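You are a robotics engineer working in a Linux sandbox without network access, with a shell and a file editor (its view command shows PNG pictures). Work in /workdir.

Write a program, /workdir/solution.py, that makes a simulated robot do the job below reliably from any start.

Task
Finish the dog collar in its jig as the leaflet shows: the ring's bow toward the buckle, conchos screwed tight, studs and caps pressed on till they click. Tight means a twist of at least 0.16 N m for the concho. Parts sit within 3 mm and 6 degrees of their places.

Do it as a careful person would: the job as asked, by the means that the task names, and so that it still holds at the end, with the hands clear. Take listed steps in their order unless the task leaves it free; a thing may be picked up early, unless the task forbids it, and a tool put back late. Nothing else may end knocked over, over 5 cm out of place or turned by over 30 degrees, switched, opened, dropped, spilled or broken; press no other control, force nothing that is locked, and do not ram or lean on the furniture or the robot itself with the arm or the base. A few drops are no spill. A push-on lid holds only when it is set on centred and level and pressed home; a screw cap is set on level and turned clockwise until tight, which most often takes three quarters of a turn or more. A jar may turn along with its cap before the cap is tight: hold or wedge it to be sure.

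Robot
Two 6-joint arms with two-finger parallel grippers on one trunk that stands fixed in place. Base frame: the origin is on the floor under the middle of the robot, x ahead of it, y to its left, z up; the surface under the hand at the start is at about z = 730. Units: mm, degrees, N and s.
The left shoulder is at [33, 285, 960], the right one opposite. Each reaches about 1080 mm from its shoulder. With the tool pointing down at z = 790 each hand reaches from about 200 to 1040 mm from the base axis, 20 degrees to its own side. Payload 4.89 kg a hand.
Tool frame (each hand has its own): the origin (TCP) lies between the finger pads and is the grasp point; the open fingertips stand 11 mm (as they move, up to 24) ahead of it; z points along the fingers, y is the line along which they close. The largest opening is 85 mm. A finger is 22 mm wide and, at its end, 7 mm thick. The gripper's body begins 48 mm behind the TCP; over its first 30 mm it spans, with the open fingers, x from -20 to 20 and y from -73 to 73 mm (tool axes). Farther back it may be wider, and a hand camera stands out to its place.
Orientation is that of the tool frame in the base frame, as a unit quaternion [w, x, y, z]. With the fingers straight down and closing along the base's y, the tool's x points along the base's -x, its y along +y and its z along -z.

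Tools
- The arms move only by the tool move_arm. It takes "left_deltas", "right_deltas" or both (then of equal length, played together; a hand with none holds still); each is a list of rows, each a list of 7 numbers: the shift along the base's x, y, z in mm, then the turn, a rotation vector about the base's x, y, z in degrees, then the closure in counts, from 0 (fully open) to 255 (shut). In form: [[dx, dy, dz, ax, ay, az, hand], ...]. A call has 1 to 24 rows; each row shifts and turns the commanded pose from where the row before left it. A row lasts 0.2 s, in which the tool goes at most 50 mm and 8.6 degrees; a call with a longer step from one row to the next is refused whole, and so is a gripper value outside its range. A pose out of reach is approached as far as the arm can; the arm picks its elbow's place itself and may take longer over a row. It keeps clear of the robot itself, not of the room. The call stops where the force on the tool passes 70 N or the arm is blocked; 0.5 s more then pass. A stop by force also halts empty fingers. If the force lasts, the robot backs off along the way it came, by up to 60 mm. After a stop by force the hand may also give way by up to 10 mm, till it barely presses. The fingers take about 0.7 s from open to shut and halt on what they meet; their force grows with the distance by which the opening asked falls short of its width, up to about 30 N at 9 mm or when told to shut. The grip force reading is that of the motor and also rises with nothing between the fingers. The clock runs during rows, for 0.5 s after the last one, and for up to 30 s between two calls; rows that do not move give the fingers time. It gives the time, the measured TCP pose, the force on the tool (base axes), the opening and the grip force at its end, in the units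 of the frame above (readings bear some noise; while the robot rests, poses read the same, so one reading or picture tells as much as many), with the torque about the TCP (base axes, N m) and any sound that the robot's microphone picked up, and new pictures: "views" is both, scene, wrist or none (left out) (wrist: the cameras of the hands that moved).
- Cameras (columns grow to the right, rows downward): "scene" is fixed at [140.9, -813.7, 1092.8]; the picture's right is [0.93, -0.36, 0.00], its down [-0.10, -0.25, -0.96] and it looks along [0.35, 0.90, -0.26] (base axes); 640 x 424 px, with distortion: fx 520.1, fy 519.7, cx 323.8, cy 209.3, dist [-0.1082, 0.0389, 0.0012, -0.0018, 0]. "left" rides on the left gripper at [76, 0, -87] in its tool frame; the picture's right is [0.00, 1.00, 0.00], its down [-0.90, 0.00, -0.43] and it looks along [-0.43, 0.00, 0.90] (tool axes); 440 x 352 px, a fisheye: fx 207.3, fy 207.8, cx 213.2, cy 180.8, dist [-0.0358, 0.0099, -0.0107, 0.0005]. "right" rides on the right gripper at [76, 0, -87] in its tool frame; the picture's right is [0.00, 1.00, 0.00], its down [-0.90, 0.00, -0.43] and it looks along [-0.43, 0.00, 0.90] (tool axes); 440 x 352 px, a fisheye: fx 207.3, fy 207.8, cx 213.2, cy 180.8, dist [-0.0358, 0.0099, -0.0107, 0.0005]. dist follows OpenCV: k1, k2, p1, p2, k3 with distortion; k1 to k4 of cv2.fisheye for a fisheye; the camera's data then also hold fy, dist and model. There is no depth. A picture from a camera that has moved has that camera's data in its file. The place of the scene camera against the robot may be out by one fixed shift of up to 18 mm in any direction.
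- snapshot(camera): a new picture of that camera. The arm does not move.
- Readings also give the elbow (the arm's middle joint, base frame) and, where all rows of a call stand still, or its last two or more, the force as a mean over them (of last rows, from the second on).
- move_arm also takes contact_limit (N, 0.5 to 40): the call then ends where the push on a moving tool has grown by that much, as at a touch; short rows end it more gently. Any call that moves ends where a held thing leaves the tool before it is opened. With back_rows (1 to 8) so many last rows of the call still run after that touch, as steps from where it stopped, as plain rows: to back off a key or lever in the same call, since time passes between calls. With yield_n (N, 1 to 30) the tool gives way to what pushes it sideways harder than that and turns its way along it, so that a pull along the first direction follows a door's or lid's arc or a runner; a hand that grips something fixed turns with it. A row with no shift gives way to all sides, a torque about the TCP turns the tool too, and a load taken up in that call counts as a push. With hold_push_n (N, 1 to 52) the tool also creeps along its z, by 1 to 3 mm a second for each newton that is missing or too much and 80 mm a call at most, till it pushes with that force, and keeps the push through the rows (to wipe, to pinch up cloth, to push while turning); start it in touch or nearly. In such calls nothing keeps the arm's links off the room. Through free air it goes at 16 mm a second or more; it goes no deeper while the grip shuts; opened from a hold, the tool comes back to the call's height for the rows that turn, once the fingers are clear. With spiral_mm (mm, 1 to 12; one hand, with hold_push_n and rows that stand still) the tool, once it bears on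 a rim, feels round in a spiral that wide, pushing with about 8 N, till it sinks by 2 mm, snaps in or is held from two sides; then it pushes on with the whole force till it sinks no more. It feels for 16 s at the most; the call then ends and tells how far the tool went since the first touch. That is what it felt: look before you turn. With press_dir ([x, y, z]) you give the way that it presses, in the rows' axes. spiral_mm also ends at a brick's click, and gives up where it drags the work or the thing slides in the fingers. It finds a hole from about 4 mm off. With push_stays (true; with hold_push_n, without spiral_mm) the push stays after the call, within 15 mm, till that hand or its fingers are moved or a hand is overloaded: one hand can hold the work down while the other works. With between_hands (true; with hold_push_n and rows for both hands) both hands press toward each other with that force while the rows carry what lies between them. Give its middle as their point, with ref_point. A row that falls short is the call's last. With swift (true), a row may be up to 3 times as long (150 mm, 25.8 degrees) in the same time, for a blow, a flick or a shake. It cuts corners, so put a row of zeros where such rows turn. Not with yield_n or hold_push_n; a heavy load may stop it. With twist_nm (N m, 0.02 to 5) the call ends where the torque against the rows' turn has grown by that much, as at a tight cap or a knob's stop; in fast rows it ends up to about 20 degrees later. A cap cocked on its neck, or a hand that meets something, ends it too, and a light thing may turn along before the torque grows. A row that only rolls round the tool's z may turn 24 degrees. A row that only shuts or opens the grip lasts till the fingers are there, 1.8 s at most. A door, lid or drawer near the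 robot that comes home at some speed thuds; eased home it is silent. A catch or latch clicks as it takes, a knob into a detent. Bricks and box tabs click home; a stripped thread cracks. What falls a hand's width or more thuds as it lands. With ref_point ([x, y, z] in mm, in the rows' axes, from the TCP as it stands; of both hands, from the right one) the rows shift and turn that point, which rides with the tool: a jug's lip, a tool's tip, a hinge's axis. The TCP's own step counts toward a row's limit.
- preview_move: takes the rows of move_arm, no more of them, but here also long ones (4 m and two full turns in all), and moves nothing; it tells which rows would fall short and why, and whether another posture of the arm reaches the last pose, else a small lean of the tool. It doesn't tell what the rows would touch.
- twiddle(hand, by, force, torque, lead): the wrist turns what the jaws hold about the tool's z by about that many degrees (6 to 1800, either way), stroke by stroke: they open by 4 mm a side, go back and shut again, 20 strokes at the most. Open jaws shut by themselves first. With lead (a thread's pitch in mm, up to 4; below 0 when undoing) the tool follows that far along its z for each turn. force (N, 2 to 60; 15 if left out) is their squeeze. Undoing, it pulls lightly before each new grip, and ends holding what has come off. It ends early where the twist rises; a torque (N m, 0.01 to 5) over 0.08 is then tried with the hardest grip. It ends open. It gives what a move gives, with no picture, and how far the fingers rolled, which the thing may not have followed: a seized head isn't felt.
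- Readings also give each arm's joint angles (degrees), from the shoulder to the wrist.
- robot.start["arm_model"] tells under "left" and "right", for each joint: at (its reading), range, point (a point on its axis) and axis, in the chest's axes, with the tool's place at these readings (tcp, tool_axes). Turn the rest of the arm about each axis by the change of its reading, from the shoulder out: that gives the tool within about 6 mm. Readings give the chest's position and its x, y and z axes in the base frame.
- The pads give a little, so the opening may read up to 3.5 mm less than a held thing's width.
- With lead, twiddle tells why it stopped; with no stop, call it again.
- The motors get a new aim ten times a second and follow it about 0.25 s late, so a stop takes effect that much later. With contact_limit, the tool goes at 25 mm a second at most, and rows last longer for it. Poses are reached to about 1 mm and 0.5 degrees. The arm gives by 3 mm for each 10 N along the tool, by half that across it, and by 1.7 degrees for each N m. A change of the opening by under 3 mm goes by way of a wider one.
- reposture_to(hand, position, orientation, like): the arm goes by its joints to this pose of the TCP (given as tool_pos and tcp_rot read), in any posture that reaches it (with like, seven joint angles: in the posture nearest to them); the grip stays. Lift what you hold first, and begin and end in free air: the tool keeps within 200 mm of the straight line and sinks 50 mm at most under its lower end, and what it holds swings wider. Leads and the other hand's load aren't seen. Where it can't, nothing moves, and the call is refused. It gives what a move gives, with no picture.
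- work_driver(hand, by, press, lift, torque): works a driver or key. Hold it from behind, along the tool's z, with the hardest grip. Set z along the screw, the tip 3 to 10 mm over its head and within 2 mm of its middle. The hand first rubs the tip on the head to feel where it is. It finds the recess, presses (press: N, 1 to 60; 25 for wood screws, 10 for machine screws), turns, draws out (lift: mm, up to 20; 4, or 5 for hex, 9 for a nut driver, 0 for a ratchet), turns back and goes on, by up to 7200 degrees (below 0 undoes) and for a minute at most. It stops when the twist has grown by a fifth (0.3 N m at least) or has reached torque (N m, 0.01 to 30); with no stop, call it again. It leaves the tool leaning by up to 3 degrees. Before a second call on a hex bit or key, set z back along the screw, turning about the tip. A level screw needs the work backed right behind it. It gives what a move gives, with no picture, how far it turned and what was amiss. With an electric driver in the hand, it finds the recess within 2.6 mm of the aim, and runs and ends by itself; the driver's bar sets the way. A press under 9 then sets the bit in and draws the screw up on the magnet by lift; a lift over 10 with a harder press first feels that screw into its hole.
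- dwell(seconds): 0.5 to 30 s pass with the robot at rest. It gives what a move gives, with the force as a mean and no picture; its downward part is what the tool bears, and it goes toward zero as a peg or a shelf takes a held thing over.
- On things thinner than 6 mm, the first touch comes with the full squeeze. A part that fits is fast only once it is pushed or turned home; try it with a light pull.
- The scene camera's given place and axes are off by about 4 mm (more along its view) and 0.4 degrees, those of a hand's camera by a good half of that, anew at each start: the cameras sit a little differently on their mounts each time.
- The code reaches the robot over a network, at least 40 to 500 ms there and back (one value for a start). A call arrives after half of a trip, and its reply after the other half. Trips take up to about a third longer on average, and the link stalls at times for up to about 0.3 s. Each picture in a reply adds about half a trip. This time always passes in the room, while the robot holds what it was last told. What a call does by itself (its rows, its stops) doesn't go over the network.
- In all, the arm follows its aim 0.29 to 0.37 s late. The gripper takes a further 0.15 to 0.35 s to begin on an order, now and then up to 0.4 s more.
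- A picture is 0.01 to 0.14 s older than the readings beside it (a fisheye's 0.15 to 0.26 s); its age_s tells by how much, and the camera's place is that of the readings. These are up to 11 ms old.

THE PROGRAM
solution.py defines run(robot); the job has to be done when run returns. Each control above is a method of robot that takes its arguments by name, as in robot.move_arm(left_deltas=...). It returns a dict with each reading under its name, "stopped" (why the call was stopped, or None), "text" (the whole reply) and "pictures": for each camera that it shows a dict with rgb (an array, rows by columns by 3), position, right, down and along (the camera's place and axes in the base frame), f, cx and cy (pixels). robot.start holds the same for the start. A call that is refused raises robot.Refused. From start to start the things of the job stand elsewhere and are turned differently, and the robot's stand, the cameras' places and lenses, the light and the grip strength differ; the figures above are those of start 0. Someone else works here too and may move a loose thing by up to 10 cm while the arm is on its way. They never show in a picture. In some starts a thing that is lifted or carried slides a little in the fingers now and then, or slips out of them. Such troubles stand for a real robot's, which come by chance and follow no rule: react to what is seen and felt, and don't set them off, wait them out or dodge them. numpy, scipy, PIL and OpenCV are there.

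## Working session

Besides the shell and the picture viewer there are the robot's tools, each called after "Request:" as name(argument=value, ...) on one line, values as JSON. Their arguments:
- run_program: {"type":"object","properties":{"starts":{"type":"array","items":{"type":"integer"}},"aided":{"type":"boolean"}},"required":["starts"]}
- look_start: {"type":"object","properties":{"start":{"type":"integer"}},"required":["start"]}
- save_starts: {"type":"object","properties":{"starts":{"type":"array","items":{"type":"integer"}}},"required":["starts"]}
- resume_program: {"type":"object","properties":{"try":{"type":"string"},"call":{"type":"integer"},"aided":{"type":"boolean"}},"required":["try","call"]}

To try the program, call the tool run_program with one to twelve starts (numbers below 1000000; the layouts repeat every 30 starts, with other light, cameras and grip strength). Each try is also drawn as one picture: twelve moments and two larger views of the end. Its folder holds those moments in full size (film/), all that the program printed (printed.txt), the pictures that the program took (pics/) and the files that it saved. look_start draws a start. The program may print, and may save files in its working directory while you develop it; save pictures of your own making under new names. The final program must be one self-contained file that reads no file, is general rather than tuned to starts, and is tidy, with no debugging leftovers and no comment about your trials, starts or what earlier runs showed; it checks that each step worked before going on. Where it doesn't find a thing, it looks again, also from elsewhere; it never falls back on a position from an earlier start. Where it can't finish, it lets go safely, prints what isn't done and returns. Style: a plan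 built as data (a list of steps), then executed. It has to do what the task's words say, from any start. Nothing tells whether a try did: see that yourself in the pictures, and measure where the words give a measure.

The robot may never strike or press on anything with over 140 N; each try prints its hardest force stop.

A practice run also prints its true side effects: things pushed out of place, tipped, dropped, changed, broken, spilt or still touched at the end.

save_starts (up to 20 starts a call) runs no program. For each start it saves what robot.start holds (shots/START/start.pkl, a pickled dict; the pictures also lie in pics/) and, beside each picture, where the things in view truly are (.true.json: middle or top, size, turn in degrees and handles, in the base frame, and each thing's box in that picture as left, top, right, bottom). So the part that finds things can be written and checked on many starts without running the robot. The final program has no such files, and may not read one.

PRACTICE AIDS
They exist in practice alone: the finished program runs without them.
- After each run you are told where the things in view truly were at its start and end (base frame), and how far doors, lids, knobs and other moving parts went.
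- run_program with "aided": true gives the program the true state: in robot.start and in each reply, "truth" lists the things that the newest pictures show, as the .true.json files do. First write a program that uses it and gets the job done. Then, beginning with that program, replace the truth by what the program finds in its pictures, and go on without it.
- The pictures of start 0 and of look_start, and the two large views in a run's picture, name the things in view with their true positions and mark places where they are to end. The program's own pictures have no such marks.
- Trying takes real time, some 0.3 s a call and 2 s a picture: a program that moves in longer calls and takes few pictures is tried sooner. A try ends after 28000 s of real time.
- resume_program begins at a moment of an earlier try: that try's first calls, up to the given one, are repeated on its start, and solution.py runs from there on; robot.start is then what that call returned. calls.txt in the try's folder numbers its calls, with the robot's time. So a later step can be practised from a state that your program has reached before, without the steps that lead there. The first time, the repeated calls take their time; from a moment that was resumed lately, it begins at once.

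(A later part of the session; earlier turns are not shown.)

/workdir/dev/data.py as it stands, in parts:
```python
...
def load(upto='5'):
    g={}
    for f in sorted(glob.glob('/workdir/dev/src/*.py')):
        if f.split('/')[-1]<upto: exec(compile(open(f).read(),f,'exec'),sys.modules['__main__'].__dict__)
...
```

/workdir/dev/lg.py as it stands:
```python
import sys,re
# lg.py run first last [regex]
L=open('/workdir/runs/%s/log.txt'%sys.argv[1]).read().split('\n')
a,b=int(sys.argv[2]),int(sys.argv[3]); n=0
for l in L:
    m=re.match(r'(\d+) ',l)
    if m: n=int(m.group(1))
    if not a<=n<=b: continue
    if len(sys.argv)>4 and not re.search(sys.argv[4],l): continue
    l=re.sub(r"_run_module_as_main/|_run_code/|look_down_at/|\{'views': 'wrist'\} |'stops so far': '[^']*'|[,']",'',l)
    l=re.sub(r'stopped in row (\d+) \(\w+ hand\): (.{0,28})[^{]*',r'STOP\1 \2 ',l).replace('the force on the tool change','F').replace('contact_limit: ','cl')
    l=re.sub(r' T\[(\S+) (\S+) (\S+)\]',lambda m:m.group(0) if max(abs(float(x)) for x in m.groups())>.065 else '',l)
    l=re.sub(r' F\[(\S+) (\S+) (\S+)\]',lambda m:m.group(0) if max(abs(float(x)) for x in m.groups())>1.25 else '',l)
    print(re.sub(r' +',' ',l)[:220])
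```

Request:
run_program(starts=[0,1,2,3])

```text
start 0: the program ran to its end; ended at 174 s after 116 calls; force stops 0; side effects: none; picture: runs/019_start0/film.png
truly, at the start (base frame, mm): dee ring middle [340.0, 281.0, 755.0], turned -90.0 degrees; ring keeper middle [270.0, 276.0, 757.0], turned -90.0 degrees; leather rosette middle [340.0, -4.0, 754.0], turned -90.0 degrees; leather rosette middle [340.0, -74.0, 754.0], turned -90.0 degrees; leather rosette middle [340.0, -144.0, 754.0], turned -90.0 degrees; rivet cap middle [340.0, 206.0, 757.0], turned -90.0 degrees; rivet cap middle [270.0, 206.0, 757.0], turned -90.0 degrees; cone stud middle [340.0, 136.0, 759.0], turned -90.0 degrees; cone stud middle [270.0, 136.0, 759.0], turned -90.0 degrees; cone stud middle [340.0, 66.0, 759.0], turned -90.0 degrees; cone stud middle [270.0, 66.0, 759.0], turned -90.0 degrees; concho middle [270.0, -4.0, 758.0], turned -90.0 degrees; concho middle [270.0, -74.0, 758.0], turned -90.0 degrees; concho middle [270.0, -144.0, 758.0], turned -90.0 degrees; turquoise stud middle [340.0, -214.0, 758.0], turned -90.0 degrees; turquoise stud middle [270.0, -214.0, 758.0], turned -90.0 degrees
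truly, at the end (base frame, mm): dee ring middle [340.0, 281.0, 755.0], turned -90.0 degrees; ring keeper middle [270.0, 276.0, 757.0], turned -90.0 degrees; leather rosette middle [340.0, -4.0, 754.0], turned -90.0 degrees; leather rosette middle [340.0, -74.0, 754.0], turned -90.0 degrees; leather rosette middle [340.0, -144.0, 754.0], turned -90.0 degrees; rivet cap middle [340.0, 206.0, 757.0], turned -90.0 degrees; rivet cap middle [270.0, 206.0, 757.0], turned -90.0 degrees; cone stud middle [340.0, 136.0, 759.0], turned -90.0 degrees; cone stud middle [270.0, 136.0, 759.0], turned -90.0 degrees; cone stud middle [340.0, 66.0, 759.0], turned -90.0 degrees; cone stud middle [270.0, 66.0, 759.0], turned -90.0 degrees; concho middle [270.0, -4.0, 758.0], turned -90.0 degrees; concho middle [270.0, -74.0, 758.0], turned -90.0 degrees; concho middle [270.0, -144.0, 758.0], turned -90.0 degrees; turquoise stud middle [340.0, -214.0, 758.0], turned -90.0 degrees; turquoise stud middle [270.0, -214.0, 758.0], turned -90.0 degrees

start 1: the program ran to its end; ended at 373 s after 119 calls; force stops 0; side effects: none; picture: runs/019_start1/film.png
truly, at the start (base frame, mm): dee ring middle [340.0, 281.0, 755.0], turned -90.0 degrees; ring keeper middle [270.0, 276.0, 757.0], turned -90.0 degrees; leather rosette middle [340.0, -4.0, 754.0], turned -90.0 degrees; leather rosette middle [340.0, -74.0, 754.0], turned -90.0 degrees; leather rosette middle [340.0, -144.0, 754.0], turned -90.0 degrees; rivet cap middle [340.0, 206.0, 757.0], turned -90.0 degrees; cone stud middle [340.0, 136.0, 759.0], turned -90.0 degrees; cone stud middle [270.0, 136.0, 759.0], turned -90.0 degrees; cone stud middle [340.0, 66.0, 759.0], turned -90.0 degrees; cone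 stud middle [270.0, 66.0, 759.0], turned -90.0 degrees; concho middle [270.0, -4.0, 758.0], turned -90.0 degrees; concho middle [270.0, -74.0, 758.0], turned -90.0 degrees; concho middle [270.0, -144.0, 758.0], turned -90.0 degrees; turquoise stud middle [340.0, -214.0, 758.0], turned -90.0 degrees; turquoise stud middle [270.0, -214.0, 758.0], turned -90.0 degrees; turquoise stud middle [340.0, -284.0, 758.0], turned -90.0 degrees
truly, at the end (base frame, mm): dee ring middle [340.0, 281.0, 755.0], turned -90.0 degrees; leather rosette middle [435.0, 98.0, 763.0], turned -90.0 degrees; leather rosette middle [435.0, -2.0, 763.0], turned -90.0 degrees; leather rosette middle [340.0, -144.0, 754.0], turned -90.0 degrees; rivet cap middle [340.0, 206.0, 757.0], turned -90.0 degrees; rivet cap middle [270.0, 206.0, 757.0], turned -90.0 degrees; cone stud middle [340.0, 136.0, 759.0], turned -90.0 degrees; cone stud middle [270.0, 136.0, 759.0], turned -90.0 degrees; cone stud middle [340.0, 66.0, 759.0], turned -90.0 degrees; cone stud middle [270.0, 66.0, 759.0], turned -90.0 degrees; concho middle [435.0, 97.0, 770.0], turned -115.0 degrees; concho middle [435.0, -3.0, 770.0], turned -102.0 degrees; concho middle [270.0, -144.0, 758.0], turned -90.0 degrees; turquoise stud middle [340.0, -214.0, 758.0], turned -90.0 degrees; turquoise stud middle [270.0, -214.0, 758.0], turned -90.0 degrees; turquoise stud middle [340.0, -284.0, 758.0], turned -90.0 degrees
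twiddle {'by': 1500, 'force': 20, 'torque': 0.22, 'lead': 0.7} 
 time_s: 203.0
left_tool_pos: [435.5, 96.5, 788.6]
left_tcp_rot: [0.001, 1.0, -0.002, -0.004]
left_ft_force: [-0.6, -0.2, -0.1]
left_mean force: [0.0, 0.07, -0.04]
left_torque: [-0.03, -0.01, -0.05]
left_gripper_width: 38.0
left_grasp_force: 0.0
left_joint angles: [24.9, 21.7, 0.0, 123.9, 145.3, 89.8, -155.3]
fingers rolled: 990.0
strokes: 7
twiddle {'by': 400, 'force': 30, 'torque': 0.22, 'lead': 0.7} 
 time_s: 229.2
left_tool_pos: [435.3, 96.1, 788.4]
left_tcp_rot: [0.0, 0.84, 0.543, -0.005]
left_ft_force: [-0.5, 0.7, -0.3]
left_mean force: [-0.05, -0.12, -0.24]
left_torque: [-0.01, -0.03, 0.03]
left_gripper_width: 38.0
left_grasp_force: 0.1
left_joint angles: [24.9, 21.7, 0.0, 124.0, 145.4, 89.5, -89.3]
fingers rolled: 101.0
strokes: 3
stopped: the twist at the wrist rose to the torque asked for
slow 0.2 stopped in row 6 (left hand): the torque grew by the amount asked; the commanded pose is now the measured one 53.9 [-0.02, 0.02, -0.23] 30.9 
slow 0.26 stopped in row 6 (left hand): the torque grew by the amount asked; the commanded pose is now the measured one 53.3 [0.02, 0.01, -0.19] 30.6 
twiddle {'by': 360, 'force': 30, 'torque': 0.26, 'lead': 0.7} 
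 time_s: 351.7
left_tool_pos: [435.1, -2.9, 790.3]
left_tcp_rot: [0.0, 0.33, 0.944, 0.001]
left_ft_force: [-0.1, -0.2, 0.5]
left_mean force: [-0.04, 0.06, 0.06]
left_torque: [-0.02, 0.01, 0.03]
left_gripper_width: 38.5
left_grasp_force: 0.0
left_joint angles: [34.8, 28.1, 0.0, 112.4, 140.5, 90.1, -3.8]
fingers rolled: 109.0
strokes: 3
stopped: the twist at the wrist rose to the torque asked for
slow 0.2 stopped in row 3 (left hand): the torque grew by the amount asked; the commanded pose is now the measured one 59.4 [-0.03, 0.01, -0.17] 31.3 
slow 0.26 stopped in row 15 (left hand): the torque grew by the amount asked; the commanded pose is now the measured one 39.3 [-0.03, 0.01, -0.15] 30.3

start 2: the program crashed; ended at 278 s after 125 calls; force stops 1, the hardest at 70 N; side effects: none; picture: runs/019_start2/film.png
truly, at the start (base frame, mm): dee ring middle [340.0, 281.0, 755.0], turned -90.0 degrees; ring keeper middle [270.0, 276.0, 757.0], turned -90.0 degrees; leather rosette middle [340.0, -4.0, 754.0], turned -90.0 degrees; leather rosette middle [340.0, -74.0, 754.0], turned -90.0 degrees; leather rosette middle [340.0, -144.0, 754.0], turned -90.0 degrees; rivet cap middle [340.0, 206.0, 757.0], turned -90.0 degrees; rivet cap middle [270.0, 206.0, 757.0], turned -90.0 degrees; cone stud middle [340.0, 136.0, 759.0], turned -90.0 degrees; cone stud middle [270.0, 136.0, 759.0], turned -90.0 degrees; cone stud middle [340.0, 66.0, 759.0], turned -90.0 degrees; cone stud middle [270.0, 66.0, 759.0], turned -90.0 degrees; concho middle [270.0, -4.0, 758.0], turned -90.0 degrees; concho middle [270.0, -74.0, 758.0], turned -90.0 degrees; concho middle [270.0, -144.0, 758.0], turned -90.0 degrees; turquoise stud middle [340.0, -214.0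, 758.0], turned -90.0 degrees; turquoise stud middle [270.0, -214.0, 758.0], turned -90.0 degrees
truly, at the end (base frame, mm): dee ring middle [367.0, 263.0, 747.0], turned -94.0 degrees; ring keeper middle [270.0, 276.0, 757.0], turned -90.0 degrees; leather rosette middle [365.0, -23.0, 746.0], turned -89.0 degrees; leather rosette middle [340.0, -74.0, 754.0], turned -90.0 degrees; leather rosette middle [340.0, -144.0, 754.0], turned -90.0 degrees; rivet cap middle [356.0, 190.0, 749.0], turned -90.0 degrees; rivet cap middle [270.0, 206.0, 757.0], turned -90.0 degrees; cone stud middle [362.0, 114.0, 751.0], turned -92.0 degrees; cone stud middle [270.0, 136.0, 759.0], turned -90.0 degrees; cone stud middle [340.0, 66.0, 759.0], turned -90.0 degrees; cone stud middle [270.0, 66.0, 759.0], turned -90.0 degrees; concho middle [289.0, -22.0, 750.0], turned -91.0 degrees; concho middle [270.0, -74.0, 758.0], turned -90.0 degrees; concho middle [270.0, -144.0, 758.0], turned -90.0 degrees; turquoise stud middle [340.0, -214.0, 758.0], turned -90.0 degrees; turquoise stud middle [270.0, -214.0, 758.0], turned -90.0 degrees
Traceback (most recent call last):
  File "solution.py", line 929, in run
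    try: _run(spy)
         ~~~~^^^^^
  File "solution.py", line 1041, in _run
    if n == 2: exp_drop(robot, (ROSETTE, CONCHO, CONE, CAP, RING, KEEPER), 22)
               ~~~~~~~~^^^^^^^^^^^^^^^^^^^^^^^^^^^^^^^^^^^^^^^^^^^^^^^^^^^^^^^
  File "solution.py", line 1004, in exp_drop
    if h.flipped not in ws: h.set_wrist(ws[0])
                            ~~~~~~~~~~~^^^^^^^
  File "solution.py", line 542, in set_wrist
    self.reply = self.robot.reposture_to(hand=self.name, position=spot, orientation=[w, x, y, z], like=like)
                 ~~~~~~~~~~~~~~~~~~~~~~~^^^^^^^^^^^^^^^^^^^^^^^^^^^^^^^^^^^^^^^^^^^^^^^^^^^^^^^^^^^^^^^^^^^^
  File "solution.py", line 899, in call
    r = f(**kw); s.n += 1
Refused: it found no way there; nothing moved

start 3: the program ran to its end; ended at 290 s after 134 calls; force stops 0; side effects: none; picture: runs/019_start3/film.png
truly, at the start (base frame, mm): dee ring middle [340.0, 281.0, 755.0], turned -90.0 degrees; ring keeper middle [270.0, 276.0, 757.0], turned -90.0 degrees; leather rosette middle [340.0, -4.0, 754.0], turned -90.0 degrees; leather rosette middle [340.0, -74.0, 754.0], turned -90.0 degrees; leather rosette middle [340.0, -144.0, 754.0], turned -90.0 degrees; rivet cap middle [340.0, 206.0, 757.0], turned -90.0 degrees; rivet cap middle [270.0, 206.0, 757.0], turned -90.0 degrees; cone stud middle [340.0, 136.0, 759.0], turned -90.0 degrees; cone stud middle [270.0, 136.0, 759.0], turned -90.0 degrees; cone stud middle [340.0, 66.0, 759.0], turned -90.0 degrees; cone stud middle [270.0, 66.0, 759.0], turned -90.0 degrees; concho middle [270.0, -4.0, 758.0], turned -90.0 degrees; concho middle [270.0, -74.0, 758.0], turned -90.0 degrees; concho middle [270.0, -144.0, 758.0], turned -90.0 degrees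; turquoise stud middle [340.0, -214.0, 758.0], turned -90.0 degrees; turquoise stud middle [270.0, -214.0, 758.0], turned -90.0 degrees
truly, at the end (base frame, mm): dee ring middle [340.0, 281.0, 755.0], turned -90.0 degrees; ring keeper middle [270.0, 276.0, 757.0], turned -90.0 degrees; leather rosette middle [361.0, -27.0, 746.0], turned -90.0 degrees; leather rosette middle [340.0, -74.0, 754.0], turned -90.0 degrees; leather rosette middle [340.0, -144.0, 754.0], turned -90.0 degrees; rivet cap middle [359.0, 187.0, 749.0], turned -90.0 degrees; rivet cap middle [270.0, 206.0, 757.0], turned -90.0 degrees; cone stud middle [354.0, 122.0, 751.0], turned -88.0 degrees; cone stud middle [340.0, 66.0, 759.0], turned -90.0 degrees; cone stud middle [270.0, 66.0, 759.0], turned -90.0 degrees; concho middle [288.0, -24.0, 750.0], turned -90.0 degrees; concho middle [286.0, -91.0, 750.0], turned -90.0 degrees; concho middle [270.0, -144.0, 758.0], turned -90.0 degrees; turquoise stud middle [340.0, -214.0, 758.0], turned -90.0 degrees; turquoise stud middle [270.0, -214.0, 758.0], turned -90.0 degrees; turquoise stud middle [340.0, -284.0, 758.0], turned -90.0 degrees
```

```bash
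cd /workdir; python3 dev/lg.py 019_start2 10 200 | grep -v 'pick/settle\|pick n' | cut -c1-200 | tail -100
```

```text
66 154.6 l locate/look n8 p[379.5 22.8 814.2] e[-90.2 0.1 -0.1] j6 -54 w23.8 PIC22
 # pinpoint <363.10 114.89 744.76 h90.0>
67 156.9 l locate/look n6 p[363.7 37.2 814.6] e[-90.1 0.1 -0.1] j6 -54 w23.8 PIC23
 # pinpoint <363.16 114.84 744.76 h90.0>
68 159.5 l exp_drop/look n8 p[362.5 114.6 813.7] e[-90.1 0.1 -0.1] j6 -63 w23.8 PIC24
 # hover [[0.97 5.00 0.00]]
69 161.8 l exp_drop n6 p[362.7 114.8 791.0] e[-90.2 0.1 -0.1] j6 -63 w0.2 
70 164.2 l exp_drop n17 {cl3} p[362.9 114.8 781.7] e[-90.2 0.1 -0.1] j6 -63 w0.2 STOP8 F {STOP8 "the force on the tool chang 
 # top cone 60.99 [-0.10 0.10 0.70]
71 166.4 l exp_drop n5 p[363.3 115.1 789.5] e[-90.1 0.1 -0.1] j6 -63 w22.8 
72 168.5 l exp_drop/settle n6 p[363.7 113.6 775.8] e[-90.2 0.1 -0.1] j6 -63 w22.8 
73 169.8 l exp_drop/settle n2 p[362.7 115.3 775.8] e[-90.2 0.0 -0.2] j6 -63 w22.8 
74 171.7 l exp_drop n5 {cl4} p[363.0 115.7 770.3] e[-90.2 0.1 -0.1] j6 -63 w22.8 
75 173.2 l exp_drop n1 p[362.9 115.6 770.3] e[-90.2 -0.4 0.1] j6 -63 w12.3 
 # gripped 12.30 49.86 [0.35 -0.09 0.17]
76 175.5 l exp_drop/look n7 p[364.0 115.7 815.4] e[-90.2 -0.4 0.1] j6 -63 w12.3 PIC25
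 # lifted 12.30
77 176.9 l exp_drop n2 p[362.9 115.1 812.6] e[-90.2 -0.4 0.1] j6 -63 F[2.4 0.4 -0.5] w12.3 
78 179.4 l exp_drop n8 p[354.5 123.7 814.3] e[-90.2 -0.4 0.1] j6 -64 w23.6 
79 181.9 l exp_drop/look n8 p[357.2 44.9 813.8] e[-89.7 -0.2 -0.1] j6 -54 w23.6 PIC26
 # STEP rivet cap
80 184.7 l locate/look n9 p[339.8 130.6 814.6] e[-89.7 -0.2 -0.2] j6 -63 w22.4 PIC27
 # pinpoint <340.90 206.79 752.76 h90.0>
81 187.5 l exp_drop/pick/look n9 p[339.9 210.7 814.8] e[-89.7 -0.2 -0.2] j6 -76 w22.4 PIC28
 # hover [[0.91 0.00 0.00]]
 # origin [-3.40 0.57 26.76]
86 195.7 l exp_drop n3 p[340.2 210.5 791.1] e[-89.7 -0.2 -0.2] j6 -76 w11.1 
87 197.4 l exp_drop n4 p[354.2 196.0 793.5] e[-89.7 -0.2 -0.2] j6 -74 w11.1 
88 200.5 l exp_drop n11 p[389.7 160.5 814.0] e[-89.7 -0.3 -0.2] j6 -70 w22.3 
 # heard 
89 202.9 l locate/look n8 p[378.9 92.4 813.1] e[-89.7 -0.2 -0.2] j6 -61 w22.3 PIC29
 # pinpoint <357.07 190.18 744.76 h90.0>
90 205.2 l locate/look n6 p[356.4 113.8 814.0] e[-89.7 -0.2 -0.2] j6 -62 w22.3 PIC30
 # pinpoint <356.98 190.46 744.76 h90.0>
91 208.1 l exp_drop/look n9 p[357.4 194.0 815.4] e[-89.7 -0.2 -0.2] j6 -74 w22.3 PIC31
 # hover [[0.89 5.00 0.00]]
92 210.3 l exp_drop n6 p[356.3 191.3 790.2] e[-89.7 -0.2 -0.2] j6 -73 w0.0 
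93 213.4 l exp_drop n17 {cl3} p[357.3 190.4 776.5] e[-89.7 -0.2 -0.2] j6 -73 w0.0 STOP12 F {STOP12 "the force on the tool chang 
 # top rivet cap 55.79 [0.60 0.10 0.50]
94 215.5 l exp_drop n6 p[356.3 194.3 785.0] e[-89.7 0.0 0.3] j6 -73 w22.0 
95 217.2 l exp_drop/settle n4 p[356.9 193.5 776.7] e[-89.7 0.2 0.3] j6 -73 F[0.3 -0.7 2.6] w22.0 
96 218.5 l exp_drop n5 {cl4} p[356.9 193.5 776.7] e[-89.7 0.2 0.3] j6 -73 F[0.6 -1.3 0.6] w22.0 STOP3 F {STOP3 "the force on the tool chang 
97 220.0 l exp_drop n1 p[357.0 193.5 776.7] e[-89.7 0.2 0.3] j6 -73 w0.0 
 # gripped 0.00 56.27 [-0.31 -0.31 0.57]
98 222.2 l exp_drop/look n7 p[356.1 194.7 815.5] e[-89.7 -0.3 -0.2] j6 -74 w0.0 PIC32
 # lifted 0.00
99 223.5 l exp_drop n1 p[356.3 194.6 813.6] e[-89.7 -0.3 -0.2] j6 -74 w0.0 
100 225.8 l exp_drop n7 p[349.3 202.0 814.3] e[-89.7 -0.3 -0.2] j6 -74 w22.0 
101 228.2 l exp_drop/look n8 p[350.8 123.0 814.6] e[-90.2 0.1 -0.2] j6 -64 w22.0 PIC33
 # STEP ring
102 231.1 l locate/look n9 p[341.0 204.0 814.3] e[-90.2 0.1 -0.2] j6 -75 w46.0 PIC34
 # pinpoint <340.34 265.34 752.76 h89.6>
103 233.9 l exp_drop/pick/look n8 p[340.4 274.8 815.3] e[-90.6 -0.3 -0.3] j6 -89 w46.0 PIC35
 # hover [[0.84 -1.00 -0.00]]
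 # origin [-10.13 0.03 22.80]
109 244.3 l exp_drop n3 p[340.2 275.6 787.1] e[-90.6 -0.3 -0.3] j6 -89 w33.7 
110 246.0 l exp_drop n4 p[353.9 261.8 789.5] e[-90.6 -0.3 -0.3] j6 -86 w33.7 
111 249.1 l exp_drop n11 p[390.1 226.8 814.2] e[-90.6 -0.3 -0.2] j6 -81 w45.5 
 # heard 
112 251.6 l locate/look n8 p[377.8 165.6 815.2] e[-90.6 -0.2 -0.2] j6 -71 w45.5 PIC36
 # pinpoint None
113 254.0 l locate/look n6 p[355.6 185.6 815.4] e[-90.6 -0.2 -0.2] j6 -73 w45.5 PIC37
 # pinpoint <358.35 247.06 744.76 h89.8>
114 256.9 l exp_drop/look n8 p[359.1 257.1 815.0] e[-90.2 0.0 -0.0] j6 -85 w45.5 PIC38
 # hover [[0.87 1.00 1.00]]
115 259.2 l exp_drop n6 p[358.1 247.3 790.7] e[-90.2 0.0 -0.0] j6 -83 w0.0 
116 262.7 l exp_drop n17 {cl3} p[358.3 247.1 773.3] e[-90.2 0.2 0.0] j6 -83 w0.0 STOP14 F {STOP14 "the force on the tool chang 
 # top ring 52.59 [0.00 0.10 -0.40]
117 265.0 l exp_drop n7 p[359.3 256.9 781.6] e[-90.2 -0.2 -0.3] j6 -85 w45.2 
118 266.7 l exp_drop/settle n4 p[359.4 257.1 774.6] e[-90.2 0.0 -0.2] j6 -85 F[0.6 -0.5 6.0] T[0.09 0.14 0.03] w45.8 
119 268.0 l exp_drop/settle n2 p[358.7 256.8 774.5] e[-90.2 0.0 -0.2] j6 -85 F[0.2 1.9 6.8] T[0.09 0.18 0.0] w45.8 
120 269.4 l exp_drop n5 {cl4} p[358.2 256.8 774.6] e[-90.3 0.2 -0.1] j6 -85 F[0.5 -0.5 2.2] T[0.02 0.07 -0.01] w45.2 STOP3 F {STOP3 "the force on the tool chang 
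121 270.7 l exp_drop n1 p[358.0 256.5 777.2] e[-90.3 0.1 0.2] j6 -85 F[-2.5 0.17 7.65] T[0.01 0.12 0.03] w14.2 STOP1 the force on the tool passed { STOP1 the force on the tool passed 
 # TROUBLE the left arm did not get there: STOP1 the force on the tool passed 
122 272.4 l exp_drop/release n1 p[357.5 256.7 777.0] e[-90.3 0.1 0.2] j6 -85 w43.8 {} 
123 274.3 l exp_drop n5 p[357.6 256.5 815.1] e[-90.3 -0.2 -0.2] j6 -85 w43.8 {} 
 # STEP keeper
124 278.1 l exp_drop/set_wrist n14 p[440.2 400.3 920.6] e[-89.9 -0.1 -0.1] j6 -108 w43.8 {} 
Traceback (most recent call last):
 File "solution.py" line 929 in run
 try: _run(spy)
 ~~~~^^^^^
 File "solution.py" line 1041 in _run
 if n == 2: exp_drop(robot (ROSETTE CONCHO CONE CAP RING KEEPER) 22)
 ~~~~~~~~^^^^^^^^^^^^^^^^^^^^^^^^^^^^^^^^^^^^^^^^^^^^^^^^^^^^^^^
 File "solution.py" line 1004 in exp_drop
 if h.flipped not in ws: h.set_wrist(ws[0])
 ~~~~~~~~~~~^^^^^^^
 File "solution.py" line 542 in set_wrist
 self.reply = self.robot.reposture_to(hand=self.name position=spot orientation=[w x y z] like=like)
 ~~~~~~~~~~~~~~~~~~~~~~~^^^^^^^^^^^^^^^^^^^^^^^^^^^^^^^^^^^^^^^^^^^^^^^^^^^^^^^^^^^^^^^^^^^^
 File "solution.py" line 899 in call
 r = f(**kw); s.n += 1
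Refused: it found no way there; nothing moved
```

```bash
cd /workdir; python3 dev/lg.py 019_start3 10 200 'STEP|TROUBLE|top|gripped|lifted|hover|heard|pinpoint' | cut -c1-200 | awk '{printf "%s |", $0} END {print ""}'; python3 - <<'E'
import pickle,numpy as np
rec=pickle.load(open('runs/019_start0/wander.pkl','rb'))
cmd=np.array([434,100,830.]); 
for tag,rows,r in rec:
    cmd=cmd+np.sum(rows,0)[:3]
    print(tag, np.round(np.sum(rows,0)[:3],1), np.round(np.array(r['left_tool_pos'])-cmd,1), r['left_joint angles'], r['left_tcp_rot'][0], r['left_tcp_rot'][3])
E
```

```text
 # hover [[0.93 0.00 0.00]] | # heard  | # TROUBLE the rosette is not where it was seen | # STEP concho | # pinpoint <269.67 -4.75 752.93 h90.0> | # hover [[1.00 0.00 0.00]] | # heard  | # pinpoint <290.54 -26.65 744.93 h90.0> | # pinpoint <290.09 -26.50 744.93 h90.0> | # hover [[0.97 4.00 0.00]] |38 92.8 l exp_drop n17 {cl3} p[290.0 -26.7 779.6] e[-89.8 -0.1 -0.1] j6 -43 F[-0.2 -1.5 0.0] w0.0 STOP9 F {STOP9 "the force on the tool chang  | # top concho 58.72 [-0.20 -1.50 0.00] | # gripped 24.80 48.63 [-0.03 -0.13 0.03] | # lifted 24.80 | # STEP cone | # pinpoint <339.60 135.28 752.93 h90.0> | # hover [[0.99 1.00 -1.00]] | # heard  | # pinpoint <355.26 119.50 744.93 h90.0> | # pinpoint <355.09 119.56 744.93 h90.0> | # hover [[0.94 5.00 -1.00] [0.31 16.00 15.00]] |61 139.9 l exp_drop n17 {cl3} p[355.0 119.5 781.8] e[-90.3 -0.1 -0.1] j6 -64 w0.0 STOP9 F {STOP9 "the force on the tool chang  | # top cone 60.92 [1.00 -0.40 0.40] | # gripped 12.50 49.39 [-0.34 0.01 0.00] | # lifted 12.50 | # STEP rivet cap | # pinpoint <340.05 205.56 752.93 h90.0> | # hover [[0.92 -0.00 1.00]] | # heard  | # pinpoint <359.58 185.67 744.93 h90.0> | # pinpoint <359.53 185.96 744.93 h90.0> | # hover [[0.88 4.00 0.00]] |83 186.8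 l exp_drop n17 {cl3} p[359.8 186.1 776.7] e[-89.8 0.1 0.2] j6 -72 F[0.4 -1.3 0.5] w0.2 STOP12 F {STOP12 "the force on the tool chang  | # top rivet cap 55.82 [0.40 -1.30 0.50] | # gripped 11.20 50.80 [0.08 -0.03 -0.04] | # lifted 11.20 | # STEP cone | # pinpoint <269.75 135.46 752.93 h90.0> | # hover [[1.00 1.00 0.00]] | # heard  | # pinpoint <288.05 118.40 744.93 h90.0> | # pinpoint <287.55 118.39 744.93 h90.0> | # hover [[0.92 5.00 -1.00]] |105 231.7 l exp_drop n17 {cl3} p[288.3 118.2 781.6] e[-89.9 0.2 -0.2] j6 -58 F[0.3 1.0 1.6] w0.0 STOP8 F {STOP8 "the force on the tool chang  | # top cone 60.72 [0.30 1.00 1.60] | # gripped 12.30 49.79 [-0.26 0.12 0.13] | # lifted 12.30 | # STEP concho | # pinpoint <269.84 -74.78 752.93 h90.0> | # hover [[1.00 0.00 0.00]] | # heard  | # pinpoint <286.15 -91.28 744.93 h90.0> | # pinpoint <285.81 -91.08 744.93 h90.0> | # hover [[0.96 4.00 0.00]] |127 278.2 l exp_drop n17 {cl3} p[286.0 -91.5 779.4] e[-89.8 0.0 0.2] j6 -38 w0.0 STOP10 F {STOP10 "the force on the tool chang  | # top concho 58.52 [-0.10 0.50 0.70] |130 283.9 l exp_drop n5 {cl4} p[286.3 -90.8 775.8] e[-89.8 0.0 0.2] j6 -38 F[0.0 -0.6 1.4] w35.9 STOP3 F {STOP3 "the force on the tool chang  | # gripped 0.00 58.03 [-1.00 0.46 5.95] |132 286.9 l exp_drop/look n7 p[286.3 -91.2 789.2] e[-89.8 0.0 0.2] j6 -38 w0.0 STOP4 the held thing left the tool {STOP4 the held thing left the tool  | # TROUBLE the left arm did not get there: STOP4 the held thing left the tool  |
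first [0. 0. 0.] [-0.1 -0.2  0.5] [24.8, 15.9, 0.0, 123.1, 139.1, 90.0, -65.2] 0.001 0.001
ramp0 [0.5 0.  0. ] [-0.6 -0.2  0.6] [24.8, 15.9, 0.0, 123.1, 139.1, 90.0, -65.2] 0.001 0.001
ramp0 [0.5 0.  0. ] [ 0.  -0.5  0.6] [24.8, 16.0, 0.0, 123.0, 139.1, 90.0, -65.2] 0.001 0.001
ramp0 [0.5 0.  0. ] [0.6 0.  0.6] [24.7, 16.1, 0.0, 122.9, 139.1, 90.0, -65.3] 0.001 0.001
ramp0 [0.5 0.  0. ] [0.1 0.  0.6] [24.7, 16.1, 0.0, 122.9, 139.1, 90.0, -65.3] 0.001 0.001
ramp0 [0.5 0.  0. ] [-0.4  0.   0.6] [24.7, 16.1, 0.0, 122.9, 139.1, 90.0, -65.3] 0.001 0.001
ramp0 [0.5 0.  0. ] [ 0.2 -0.3  0.4] [24.7, 16.2, 0.0, 122.7, 139.0, 90.0, -65.3] 0.001 0.001
ramp0 [0.5 0.  0. ] [-0.3 -0.3  0.5] [24.7, 16.2, 0.0, 122.7, 139.0, 90.0, -65.3] 0.001 0.001
ramp0 [-0.5  0.   0. ] [ 0.2 -0.3  0.4] [24.7, 16.2, 0.0, 122.7, 139.0, 90.0, -65.3] 0.001 0.001
ramp0 [-0.5  0.   0. ] [ 0.7 -0.3  0.4] [24.7, 16.2, 0.0, 122.7, 139.0, 90.0, -65.3] 0.001 0.001
ramp0 [-0.5  0.   0. ] [ 1.2 -0.3  0.4] [24.7, 16.2, 0.0, 122.7, 139.0, 90.0, -65.3] 0.001 0.001
ramp0 [-0.5  0.   0. ] [0.8 0.2 0.6] [24.7, 16.1, 0.0, 122.9, 139.1, 90.0, -65.3] 0.001 0.001
ramp0 [-0.5  0.   0. ] [ 0.8 -0.7 -0.6] [24.8, 16.3, 0.0, 122.9, 139.2, 90.0, -65.2] 0.001 0.001
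ramp0 [-0.5  0.   0. ] [ 0.4 -0.5 -0.3] [24.8, 16.2, 0.0, 123.0, 139.3, 90.0, -65.2] 0.001 0.001
ramp0 [-0.5  0.   0. ] [ 0.9 -0.5 -0.4] [24.8, 16.2, 0.0, 123.0, 139.3, 90.0, -65.2] 0.001 0.001
ramp1 [0.  0.5 0. ] [-0.2 -0.6 -0.4] [24.8, 16.1, 0.0, 123.2, 139.3, 90.0, -65.2] 0.001 0.001
ramp1 [0.  0.5 0. ] [ 0.2 -0.2 -0.4] [24.7, 16.0, 0.0, 123.2, 139.3, 90.0, -65.3] 0.001 0.001
ramp1 [0.  0.5 0. ] [ 0.2 -0.7 -0.4] [24.7, 16.0, 0.0, 123.2, 139.3, 90.0, -65.3] 0.001 0.001
ramp1 [0.  0.5 0. ] [-0.5 -0.9 -0.4] [24.7, 15.9, 0.0, 123.4, 139.4, 90.0, -65.3] 0.001 0.001
ramp1 [0.  0.5 0. ] [ 0.  -0.6 -0.3] [24.6, 15.9, 0.0, 123.4, 139.4, 90.0, -65.4] 0.001 0.001
ramp1 [0.  0.5 0. ] [ 0.  -1.1 -0.3] [24.6, 15.9, 0.0, 123.4, 139.4, 90.0, -65.4] 0.001 0.001
ramp1 [0.  0.5 0. ] [ 0.  -0.6 -0.3] [24.4, 15.8, 0.0, 123.5, 139.4, 90.0, -65.5] 0.001 0.001
ramp1 [ 0.  -0.5  0. ] [ 0.  -0.1 -0.3] [24.4, 15.8, 0.0, 123.5, 139.4, 90.0, -65.5] 0.001 0.001
ramp1 [ 0.  -0.5  0. ] [-0.4 -0.3  0.6] [24.6, 15.8, 0.0, 123.4, 139.2, 90.0, -65.4] 0.001 0.001
ramp1 [ 0.  -0.5  0. ] [ 1.1 -0.3 -0.3] [24.6, 16.0, 0.0, 123.3, 139.3, 90.0, -65.4] 0.001 0.001
ramp1 [ 0.  -0.5  0. ] [ 0.4 -0.6 -0.3] [24.7, 16.0, 0.0, 123.2, 139.3, 90.0, -65.3] 0.001 0.001
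ramp1 [ 0.  -0.5  0. ] [ 0.4  0.  -0.4] [24.7, 16.0, 0.0, 123.2, 139.3, 90.0, -65.3] 0.001 0.001
ramp1 [ 0.  -0.5  0. ] [ 0.4  0.5 -0.4] [24.7, 16.0, 0.0, 123.2, 139.3, 90.0, -65.3] 0.001 0.001
ramp1 [ 0.  -0.5  0. ] [ 0.2 -0.7 -0.3] [24.8, 16.1, 0.0, 123.1, 139.3, 90.0, -65.2] 0.001 0.001
ramp2 [0.  0.  0.5] [ 1.1 -0.7  0.4] [24.8, 16.1, 0.0, 122.9, 139.0, 90.0, -65.2] 0.001 0.001
ramp2 [0.  0.  0.5] [ 0.2 -0.5 -0.1] [24.8, 16.0, 0.0, 123.0, 139.1, 90.0, -65.2] 0.001 0.001
ramp2 [0.  0.  0.5] [ 0.2 -0.5 -0.7] [24.8, 16.0, 0.0, 123.0, 139.1, 90.0, -65.2] 0.001 0.001
ramp2 [0.  0.  0.5] [ 0.3 -0.8 -0.1] [24.8, 15.8, 0.0, 123.0, 138.9, 90.0, -65.2] 0.001 0.001
ramp2 [0.  0.  0.5] [ 0.3 -0.8 -0.7] [24.8, 15.9, 0.0, 123.0, 138.9, 90.0, -65.2] 0.001 0.001
ramp2 [0.  0.  0.5] [ 0.4 -0.7 -0.1] [24.8, 15.7, 0.0, 123.0, 138.7, 90.0, -65.2] 0.001 0.001
ramp2 [0.  0.  0.5] [-0.8 -0.1 -0.7] [24.8, 15.6, 0.0, 123.1, 138.8, 90.0, -65.2] 0.001 0.001
ramp2 [ 0.   0.  -0.5] [-0.8 -0.1 -0.2] [24.8, 15.6, 0.0, 123.1, 138.8, 90.0, -65.2] 0.001 0.001
ramp2 [ 0.   0.  -0.5] [-0.5 -0.1 -0.8] [24.8, 15.7, 0.0, 123.1, 138.9, 90.0, -65.2] 0.001 0.001
ramp2 [ 0.   0.  -0.5] [-0.5 -0.1 -0.2] [24.8, 15.7, 0.0, 123.1, 138.9, 90.0, -65.2] 0.001 0.001
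ramp2 [ 0.   0.  -0.5] [-0.4  0.8 -0.6] [24.7, 15.8, 0.0, 123.2, 139.1, 90.0, -65.3] 0.001 0.001
ramp2 [ 0.   0.  -0.5] [-0.4  0.8  0. ] [24.7, 15.8, 0.0, 123.2, 139.1, 90.0, -65.3] 0.001 0.001
ramp2 [ 0.   0.  -0.5] [-0.3  1.  -0.9] [24.7, 16.0, 0.0, 123.3, 139.3, 90.0, -65.3] 0.001 0.001
ramp2 [ 0.   0.  -0.5] [-0.3  1.  -0.3] [24.7, 15.9, 0.0, 123.3, 139.3, 90.0, -65.3] 0.001 0.001
dwell [0. 0. 0.] [-0.3  1.  -0.3] [24.7, 15.9, 0.0, 123.3, 139.3, 90.0, -65.3] 0.001 0.001
nudge [ 0.1 -0.1  0. ] [-0.4  1.1 -0.3] [24.7, 15.9, 0.0, 123.3, 139.3, 90.0, -65.3] 0.001 0.001
nudge [0.6 0.1 0. ] [-0.2  0.3 -0.3] [24.7, 16.1, 0.0, 123.1, 139.2, 90.0, -65.3] 0.001 0.001
nudge [-0.5  0.4  0. ] [ 0.5 -0.  -0.3] [24.7, 16.0, 0.0, 123.1, 139.2, 90.0, -65.3] 0.001 0.001
nudge [1.3 0.9 0. ] [ 0.5 -0.2 -0.2] [24.5, 16.1, 0.0, 123.1, 139.2, 90.0, -65.4] 0.001 0.001
nudge [-0.7 -1.3  0. ] [-0.2  0.3 -0.3] [24.7, 16.0, 0.0, 123.1, 139.3, 90.0, -65.3] 0.001 0.001
nudge [-0.6  0.   0. ] [ 0.1 -0.9 -0.3] [24.8, 16.1, 0.0, 123.1, 139.2, 90.0, -65.2] 0.001 0.001
nudge [-2.3 -0.2  0. ] [ 0.2 -0.4 -0.3] [25.0, 15.9, 0.0, 123.3, 139.3, 90.0, -65.0] 0.001 0.001
nudge [-1.2 -0.7  0. ] [ 0.2 -0.5 -0.2] [25.1, 15.8, 0.0, 123.4, 139.3, 90.0, -64.9] 0.001 0.001
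nudge [-0.5 -0.3  0. ] [-0.2  0.2  0.1] [25.1, 15.7, 0.0, 123.6, 139.4, 90.0, -64.9] 0.001 0.001
nudge [0.4 1.  0. ] [-0.4  0.2 -0.1] [25.0, 15.7, 0.0, 123.6, 139.4, 90.0, -65.0] 0.001 0.001
nudge [-0.1  1.4  0. ] [ 0.3 -0.2  0. ] [24.8, 15.7, 0.0, 123.7, 139.4, 90.0, -65.2] 0.001 0.001
nudge [-0.7  0.4  0. ] [ 1.  -0.6 -0.1] [24.8, 15.7, 0.0, 123.7, 139.4, 90.0, -65.2] 0.001 0.001
nudge [0.9 0.1 0. ] [ 0.1 -0.6  0. ] [24.8, 15.7, 0.0, 123.7, 139.4, 90.0, -65.2] 0.001 0.001
nudge [-0.7 -0.9  0. ] [ 0.8  0.3 -0.1] [24.8, 15.7, 0.0, 123.7, 139.4, 90.0, -65.2] 0.001 0.001
nudge [-0.5  0.2  0. ] [-0.   0.6  0.9] [24.8, 15.4, 0.0, 123.8, 139.3, 90.0, -65.2] 0.001 0.001
nudge [-1.  -0.2  0. ] [ 0.8 -0.1 -0.1] [25.0, 15.6, 0.0, 123.8, 139.4, 90.0, -65.0] 0.001 0.001
up [-0.2  0.8 12. ] [0.6 0.3 0.4] [24.8, 13.9, 0.0, 123.4, 137.4, 90.0, -65.1] 0.001 0.001
down [ 0.  0. -4.] [ 0.2 -0.5 -0.3] [25.0, 14.5, 0.0, 123.6, 138.1, 90.0, -65.0] 0.001 0.001
down [ 0.  0. -4.] [ 0.3 -0.4  0.4] [24.9, 14.9, 0.0, 123.8, 138.7, 90.0, -65.1] 0.001 0.001
down [ 0.  0. -4.] [-0.7 -0.   0. ] [24.9, 15.3, 0.0, 124.1, 139.5, 90.0, -65.0] 0.001 0.001
up [ 0.3  0.5 12. ] [-0.7  0.7  1.1] [24.8, 13.7, 0.0, 123.6, 137.3, 90.0, -65.2] 0.001 0.001
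down [ 0.  0. -4.] [0.  0.1 0.5] [24.8, 14.4, 0.0, 123.6, 138.1, 90.0, -65.2] 0.001 0.001
down [ 0.  0. -4.] [ 0.   0.1 -0.5] [24.8, 14.9, 0.0, 123.9, 138.8, 90.0, -65.2] 0.001 0.001
down [ 0.  0. -4.] [ 0.1 -0.1 -0.2] [24.8, 15.4, 0.0, 124.1, 139.6, 90.0, -65.2] 0.001 0.001
up [-1.  -0.2 12. ] [0.8 0.1 0.4] [24.8, 13.9, 0.0, 123.5, 137.4, 90.0, -65.1] 0.001 0.001
down [ 0.  0. -4.] [ 0.9 -0.1 -0.3] [24.8, 14.4, 0.0, 123.7, 138.2, 90.0, -65.1] 0.001 0.001
down [ 0.  0. -4.] [ 0.7  0.3 -0.1] [24.8, 14.9, 0.0, 123.9, 138.8, 90.0, -65.1] 0.001 0.001
down [ 0.  0. -4.] [ 0.9  0.3 -0.3] [24.8, 15.4, 0.0, 124.1, 139.6, 90.0, -65.1] 0.001 0.001
up [ 1.2  2.2 12. ] [ 0.  -0.2 -0.3] [24.6, 13.8, 0.0, 123.7, 137.6, 90.0, -65.4] 0.001 0.001
down [ 0.  0. -4.] [ 0.  -0.2  0.2] [24.6, 14.2, 0.0, 123.8, 138.1, 90.0, -65.4] 0.001 0.001
down [ 0.  0. -4.] [ 0.1 -0.2  0.1] [24.6, 14.8, 0.0, 124.0, 138.9, 90.0, -65.4] 0.001 0.001
down [ 0.  0. -4.] [ 0.3 -0.2  0.5] [24.6, 15.2, 0.0, 124.1, 139.4, 90.0, -65.4] 0.001 0.001
up [-1.9  2.3 12. ] [ 0.3 -0.5  0.2] [24.5, 13.5, 0.0, 124.0, 137.6, 90.0, -65.5] 0.001 0.001
down [ 0.  0. -4.] [ 0.3 -0.4 -0.4] [24.5, 14.1, 0.0, 124.2, 138.3, 90.0, -65.5] 0.001 0.001
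down [ 0.  0. -4.] [ 0.7  0.3 -0.6] [24.4, 14.6, 0.0, 124.5, 139.1, 90.0, -65.6] 0.001 0.001
down [ 0.  0. -4.] [ 0.5 -0.8 -0.1] [24.5, 15.0, 0.0, 124.6, 139.6, 90.0, -65.5] 0.001 0.001
up [ 2.   1.2 12. ] [-0.2 -1.3 -0.6] [24.4, 13.7, 0.0, 123.9, 137.7, 90.0, -65.6] 0.001 0.001
down [ 0.  0. -4.] [ 0.3 -0.6 -0.4] [24.2, 14.1, 0.0, 124.1, 138.3, 90.0, -65.7] 0.001 0.001
down [ 0.  0. -4.] [ 0.9 -0.7 -0.7] [24.2, 14.7, 0.0, 124.2, 139.0, 90.0, -65.8] 0.001 0.001
down [ 0.  0. -4.] [ 1.1 -0.8  0.2] [24.3, 15.2, 0.0, 124.4, 139.6, 90.0, -65.7] 0.001 0.001
up [ 0.4 -0.5 12. ] [ 0.3 -0.3  0.2] [24.3, 13.6, 0.0, 123.8, 137.5, 90.0, -65.7] 0.001 0.001
down [ 0.  0. -4.] [ 0.3 -0.3 -0.4] [24.2, 14.2, 0.0, 124.1, 138.3, 90.0, -65.8] 0.001 0.001
down [ 0.  0. -4.] [ 0.5 -0.2  0.1] [24.2, 14.6, 0.0, 124.2, 138.9, 90.0, -65.8] 0.001 0.001
down [ 0.  0. -4.] [ 0.5 -0.5  0.1] [24.3, 15.1, 0.0, 124.4, 139.6, 90.0, -65.7] 0.001 0.001
up [ 2.2  2.9 12. ] [-0.1 -0.4 -0.3] [23.8, 13.7, 0.0, 123.9, 137.6, 90.0, -66.1] 0.001 0.001
down [ 0.  0. -4.] [ 0.  -0.7  0.4] [23.9, 14.1, 0.0, 124.1, 138.2, 90.0, -66.1] 0.001 0.001
down [ 0.  0. -4.] [-0.1 -0.6  0. ] [23.9, 14.6, 0.0, 124.3, 138.9, 90.0, -66.1] 0.001 0.001
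down [ 0.  0. -4.] [ 0.1 -0.8 -0.3] [23.9, 15.2, 0.0, 124.4, 139.7, 90.0, -66.1] 0.001 0.001
dither [ 5.4  3.9 -0. ] [ 0.5 -0.1 -0.8] [23.1, 15.4, 0.0, 124.2, 139.7, 90.0, -66.9] 0.001 0.001
dither [ 1.1 -3.6 -0. ] [ 0.5  0.3 -0.3] [23.4, 15.6, 0.0, 123.8, 139.5, 90.0, -66.6] 0.001 0.001
dither [-0.  2. -0.] [ 0.4 -0.2 -0.2] [23.2, 15.6, 0.0, 123.9, 139.5, 90.0, -66.8] 0.001 0.001
dither [-3.9  1.2 -0. ] [ 0.6 -0.2 -0.5] [23.3, 15.2, 0.0, 124.5, 139.7, 90.0, -66.7] 0.001 0.001
dither [ 1.3  2.1 -0. ] [ 1.3 -0.6 -0.3] [23.0, 15.2, 0.0, 124.4, 139.7, 90.0, -67.0] 0.001 0.001
dither [-3.6 -2.  -0. ] [ 0.3 -0.4  0. ] [23.4, 14.9, 0.0, 124.8, 139.7, 90.0, -66.6] 0.001 0.001
dither [-1.3 -3.5 -0. ] [ 0.9 -0.5  0.5] [23.8, 15.0, 0.0, 124.5, 139.5, 90.0, -66.1] 0.001 0.001
dither [ 5.2 -1.5 -0. ] [ 1.7 -0.6  0.1] [23.7, 15.7, 0.0, 123.6, 139.4, 90.0, -66.3] 0.001 0.001
up [ 0.7 -0.5 12. ] [ 1.4 -0.1 -0.7] [23.7, 14.4, 0.0, 123.0, 137.4, 90.0, -66.2] 0.001 0.001
slowdown [  0.   0. -12.] [ 1.  -0.9  0.3] [23.8, 15.7, 0.0, 123.5, 139.3, 90.0, -66.2] 0.001 0.001
up [ 3.2  2.6 12. ] [ 0.  -0.8  0.7] [23.4, 14.3, 0.0, 122.9, 137.2, 90.0, -66.6] 0.001 0.001
slowdown [  0.   0. -12.] [ 0.8 -1.  -0.3] [23.4, 15.9, 0.0, 123.4, 139.3, 90.0, -66.6] 0.001 0.001
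up [ 1.3 -4.4 12. ] [ 1.3 -0.8  0.6] [23.8, 14.8, 0.0, 122.1, 137.0, 90.0, -66.2] 0.001 0.001
slowdown [  0.   0. -12.] [ 0.8 -0.5  0.3] [23.8, 16.2, 0.0, 122.8, 139.1, 90.0, -66.2] 0.001 0.001
up [ 0.1  1.4 12. ] [ 1.1 -1.  -0.5] [23.6, 14.8, 0.0, 122.3, 137.2, 90.0, -66.3] 0.001 0.001
slowdown [  0.   0. -12.] [ 1.9 -0.4  0. ] [23.5, 16.2, 0.0, 122.9, 139.1, 90.0, -66.4] 0.001 0.001
up [ 3.  -1.9 24. ] [ 2.  -0.3 -0.4] [23.6, 13.9, 0.0, 121.1, 135.1, 90.0, -66.4] 0.001 0.001
push [0. 0. 0.] [ 1.8 -0.5 -9.6] [23.6, 14.9, 0.0, 121.6, 136.6, 90.0, -66.4] 0.001 0.001
up [ 5.5 -4.  24. ] [  2.3  -0.1 -10.4] [23.7, 13.2, 0.0, 119.3, 132.5, 90.0, -66.3] 0.001 0.001
push [0. 0. 0.] [  2.1   0.1 -18.8] [23.7, 14.0, 0.0, 119.7, 133.8, 90.0, -66.3] 0.001 0.001
up [-2.   2.8 24. ] [  1.4  -0.5 -19.5] [23.6, 11.2, 0.0, 118.9, 130.2, 90.0, -66.4] 0.001 0.001
push [0. 0. 0.] [  1.5  -0.7 -28.2] [23.6, 12.1, 0.0, 119.4, 131.5, 90.0, -66.4] 0.0 0.0
```

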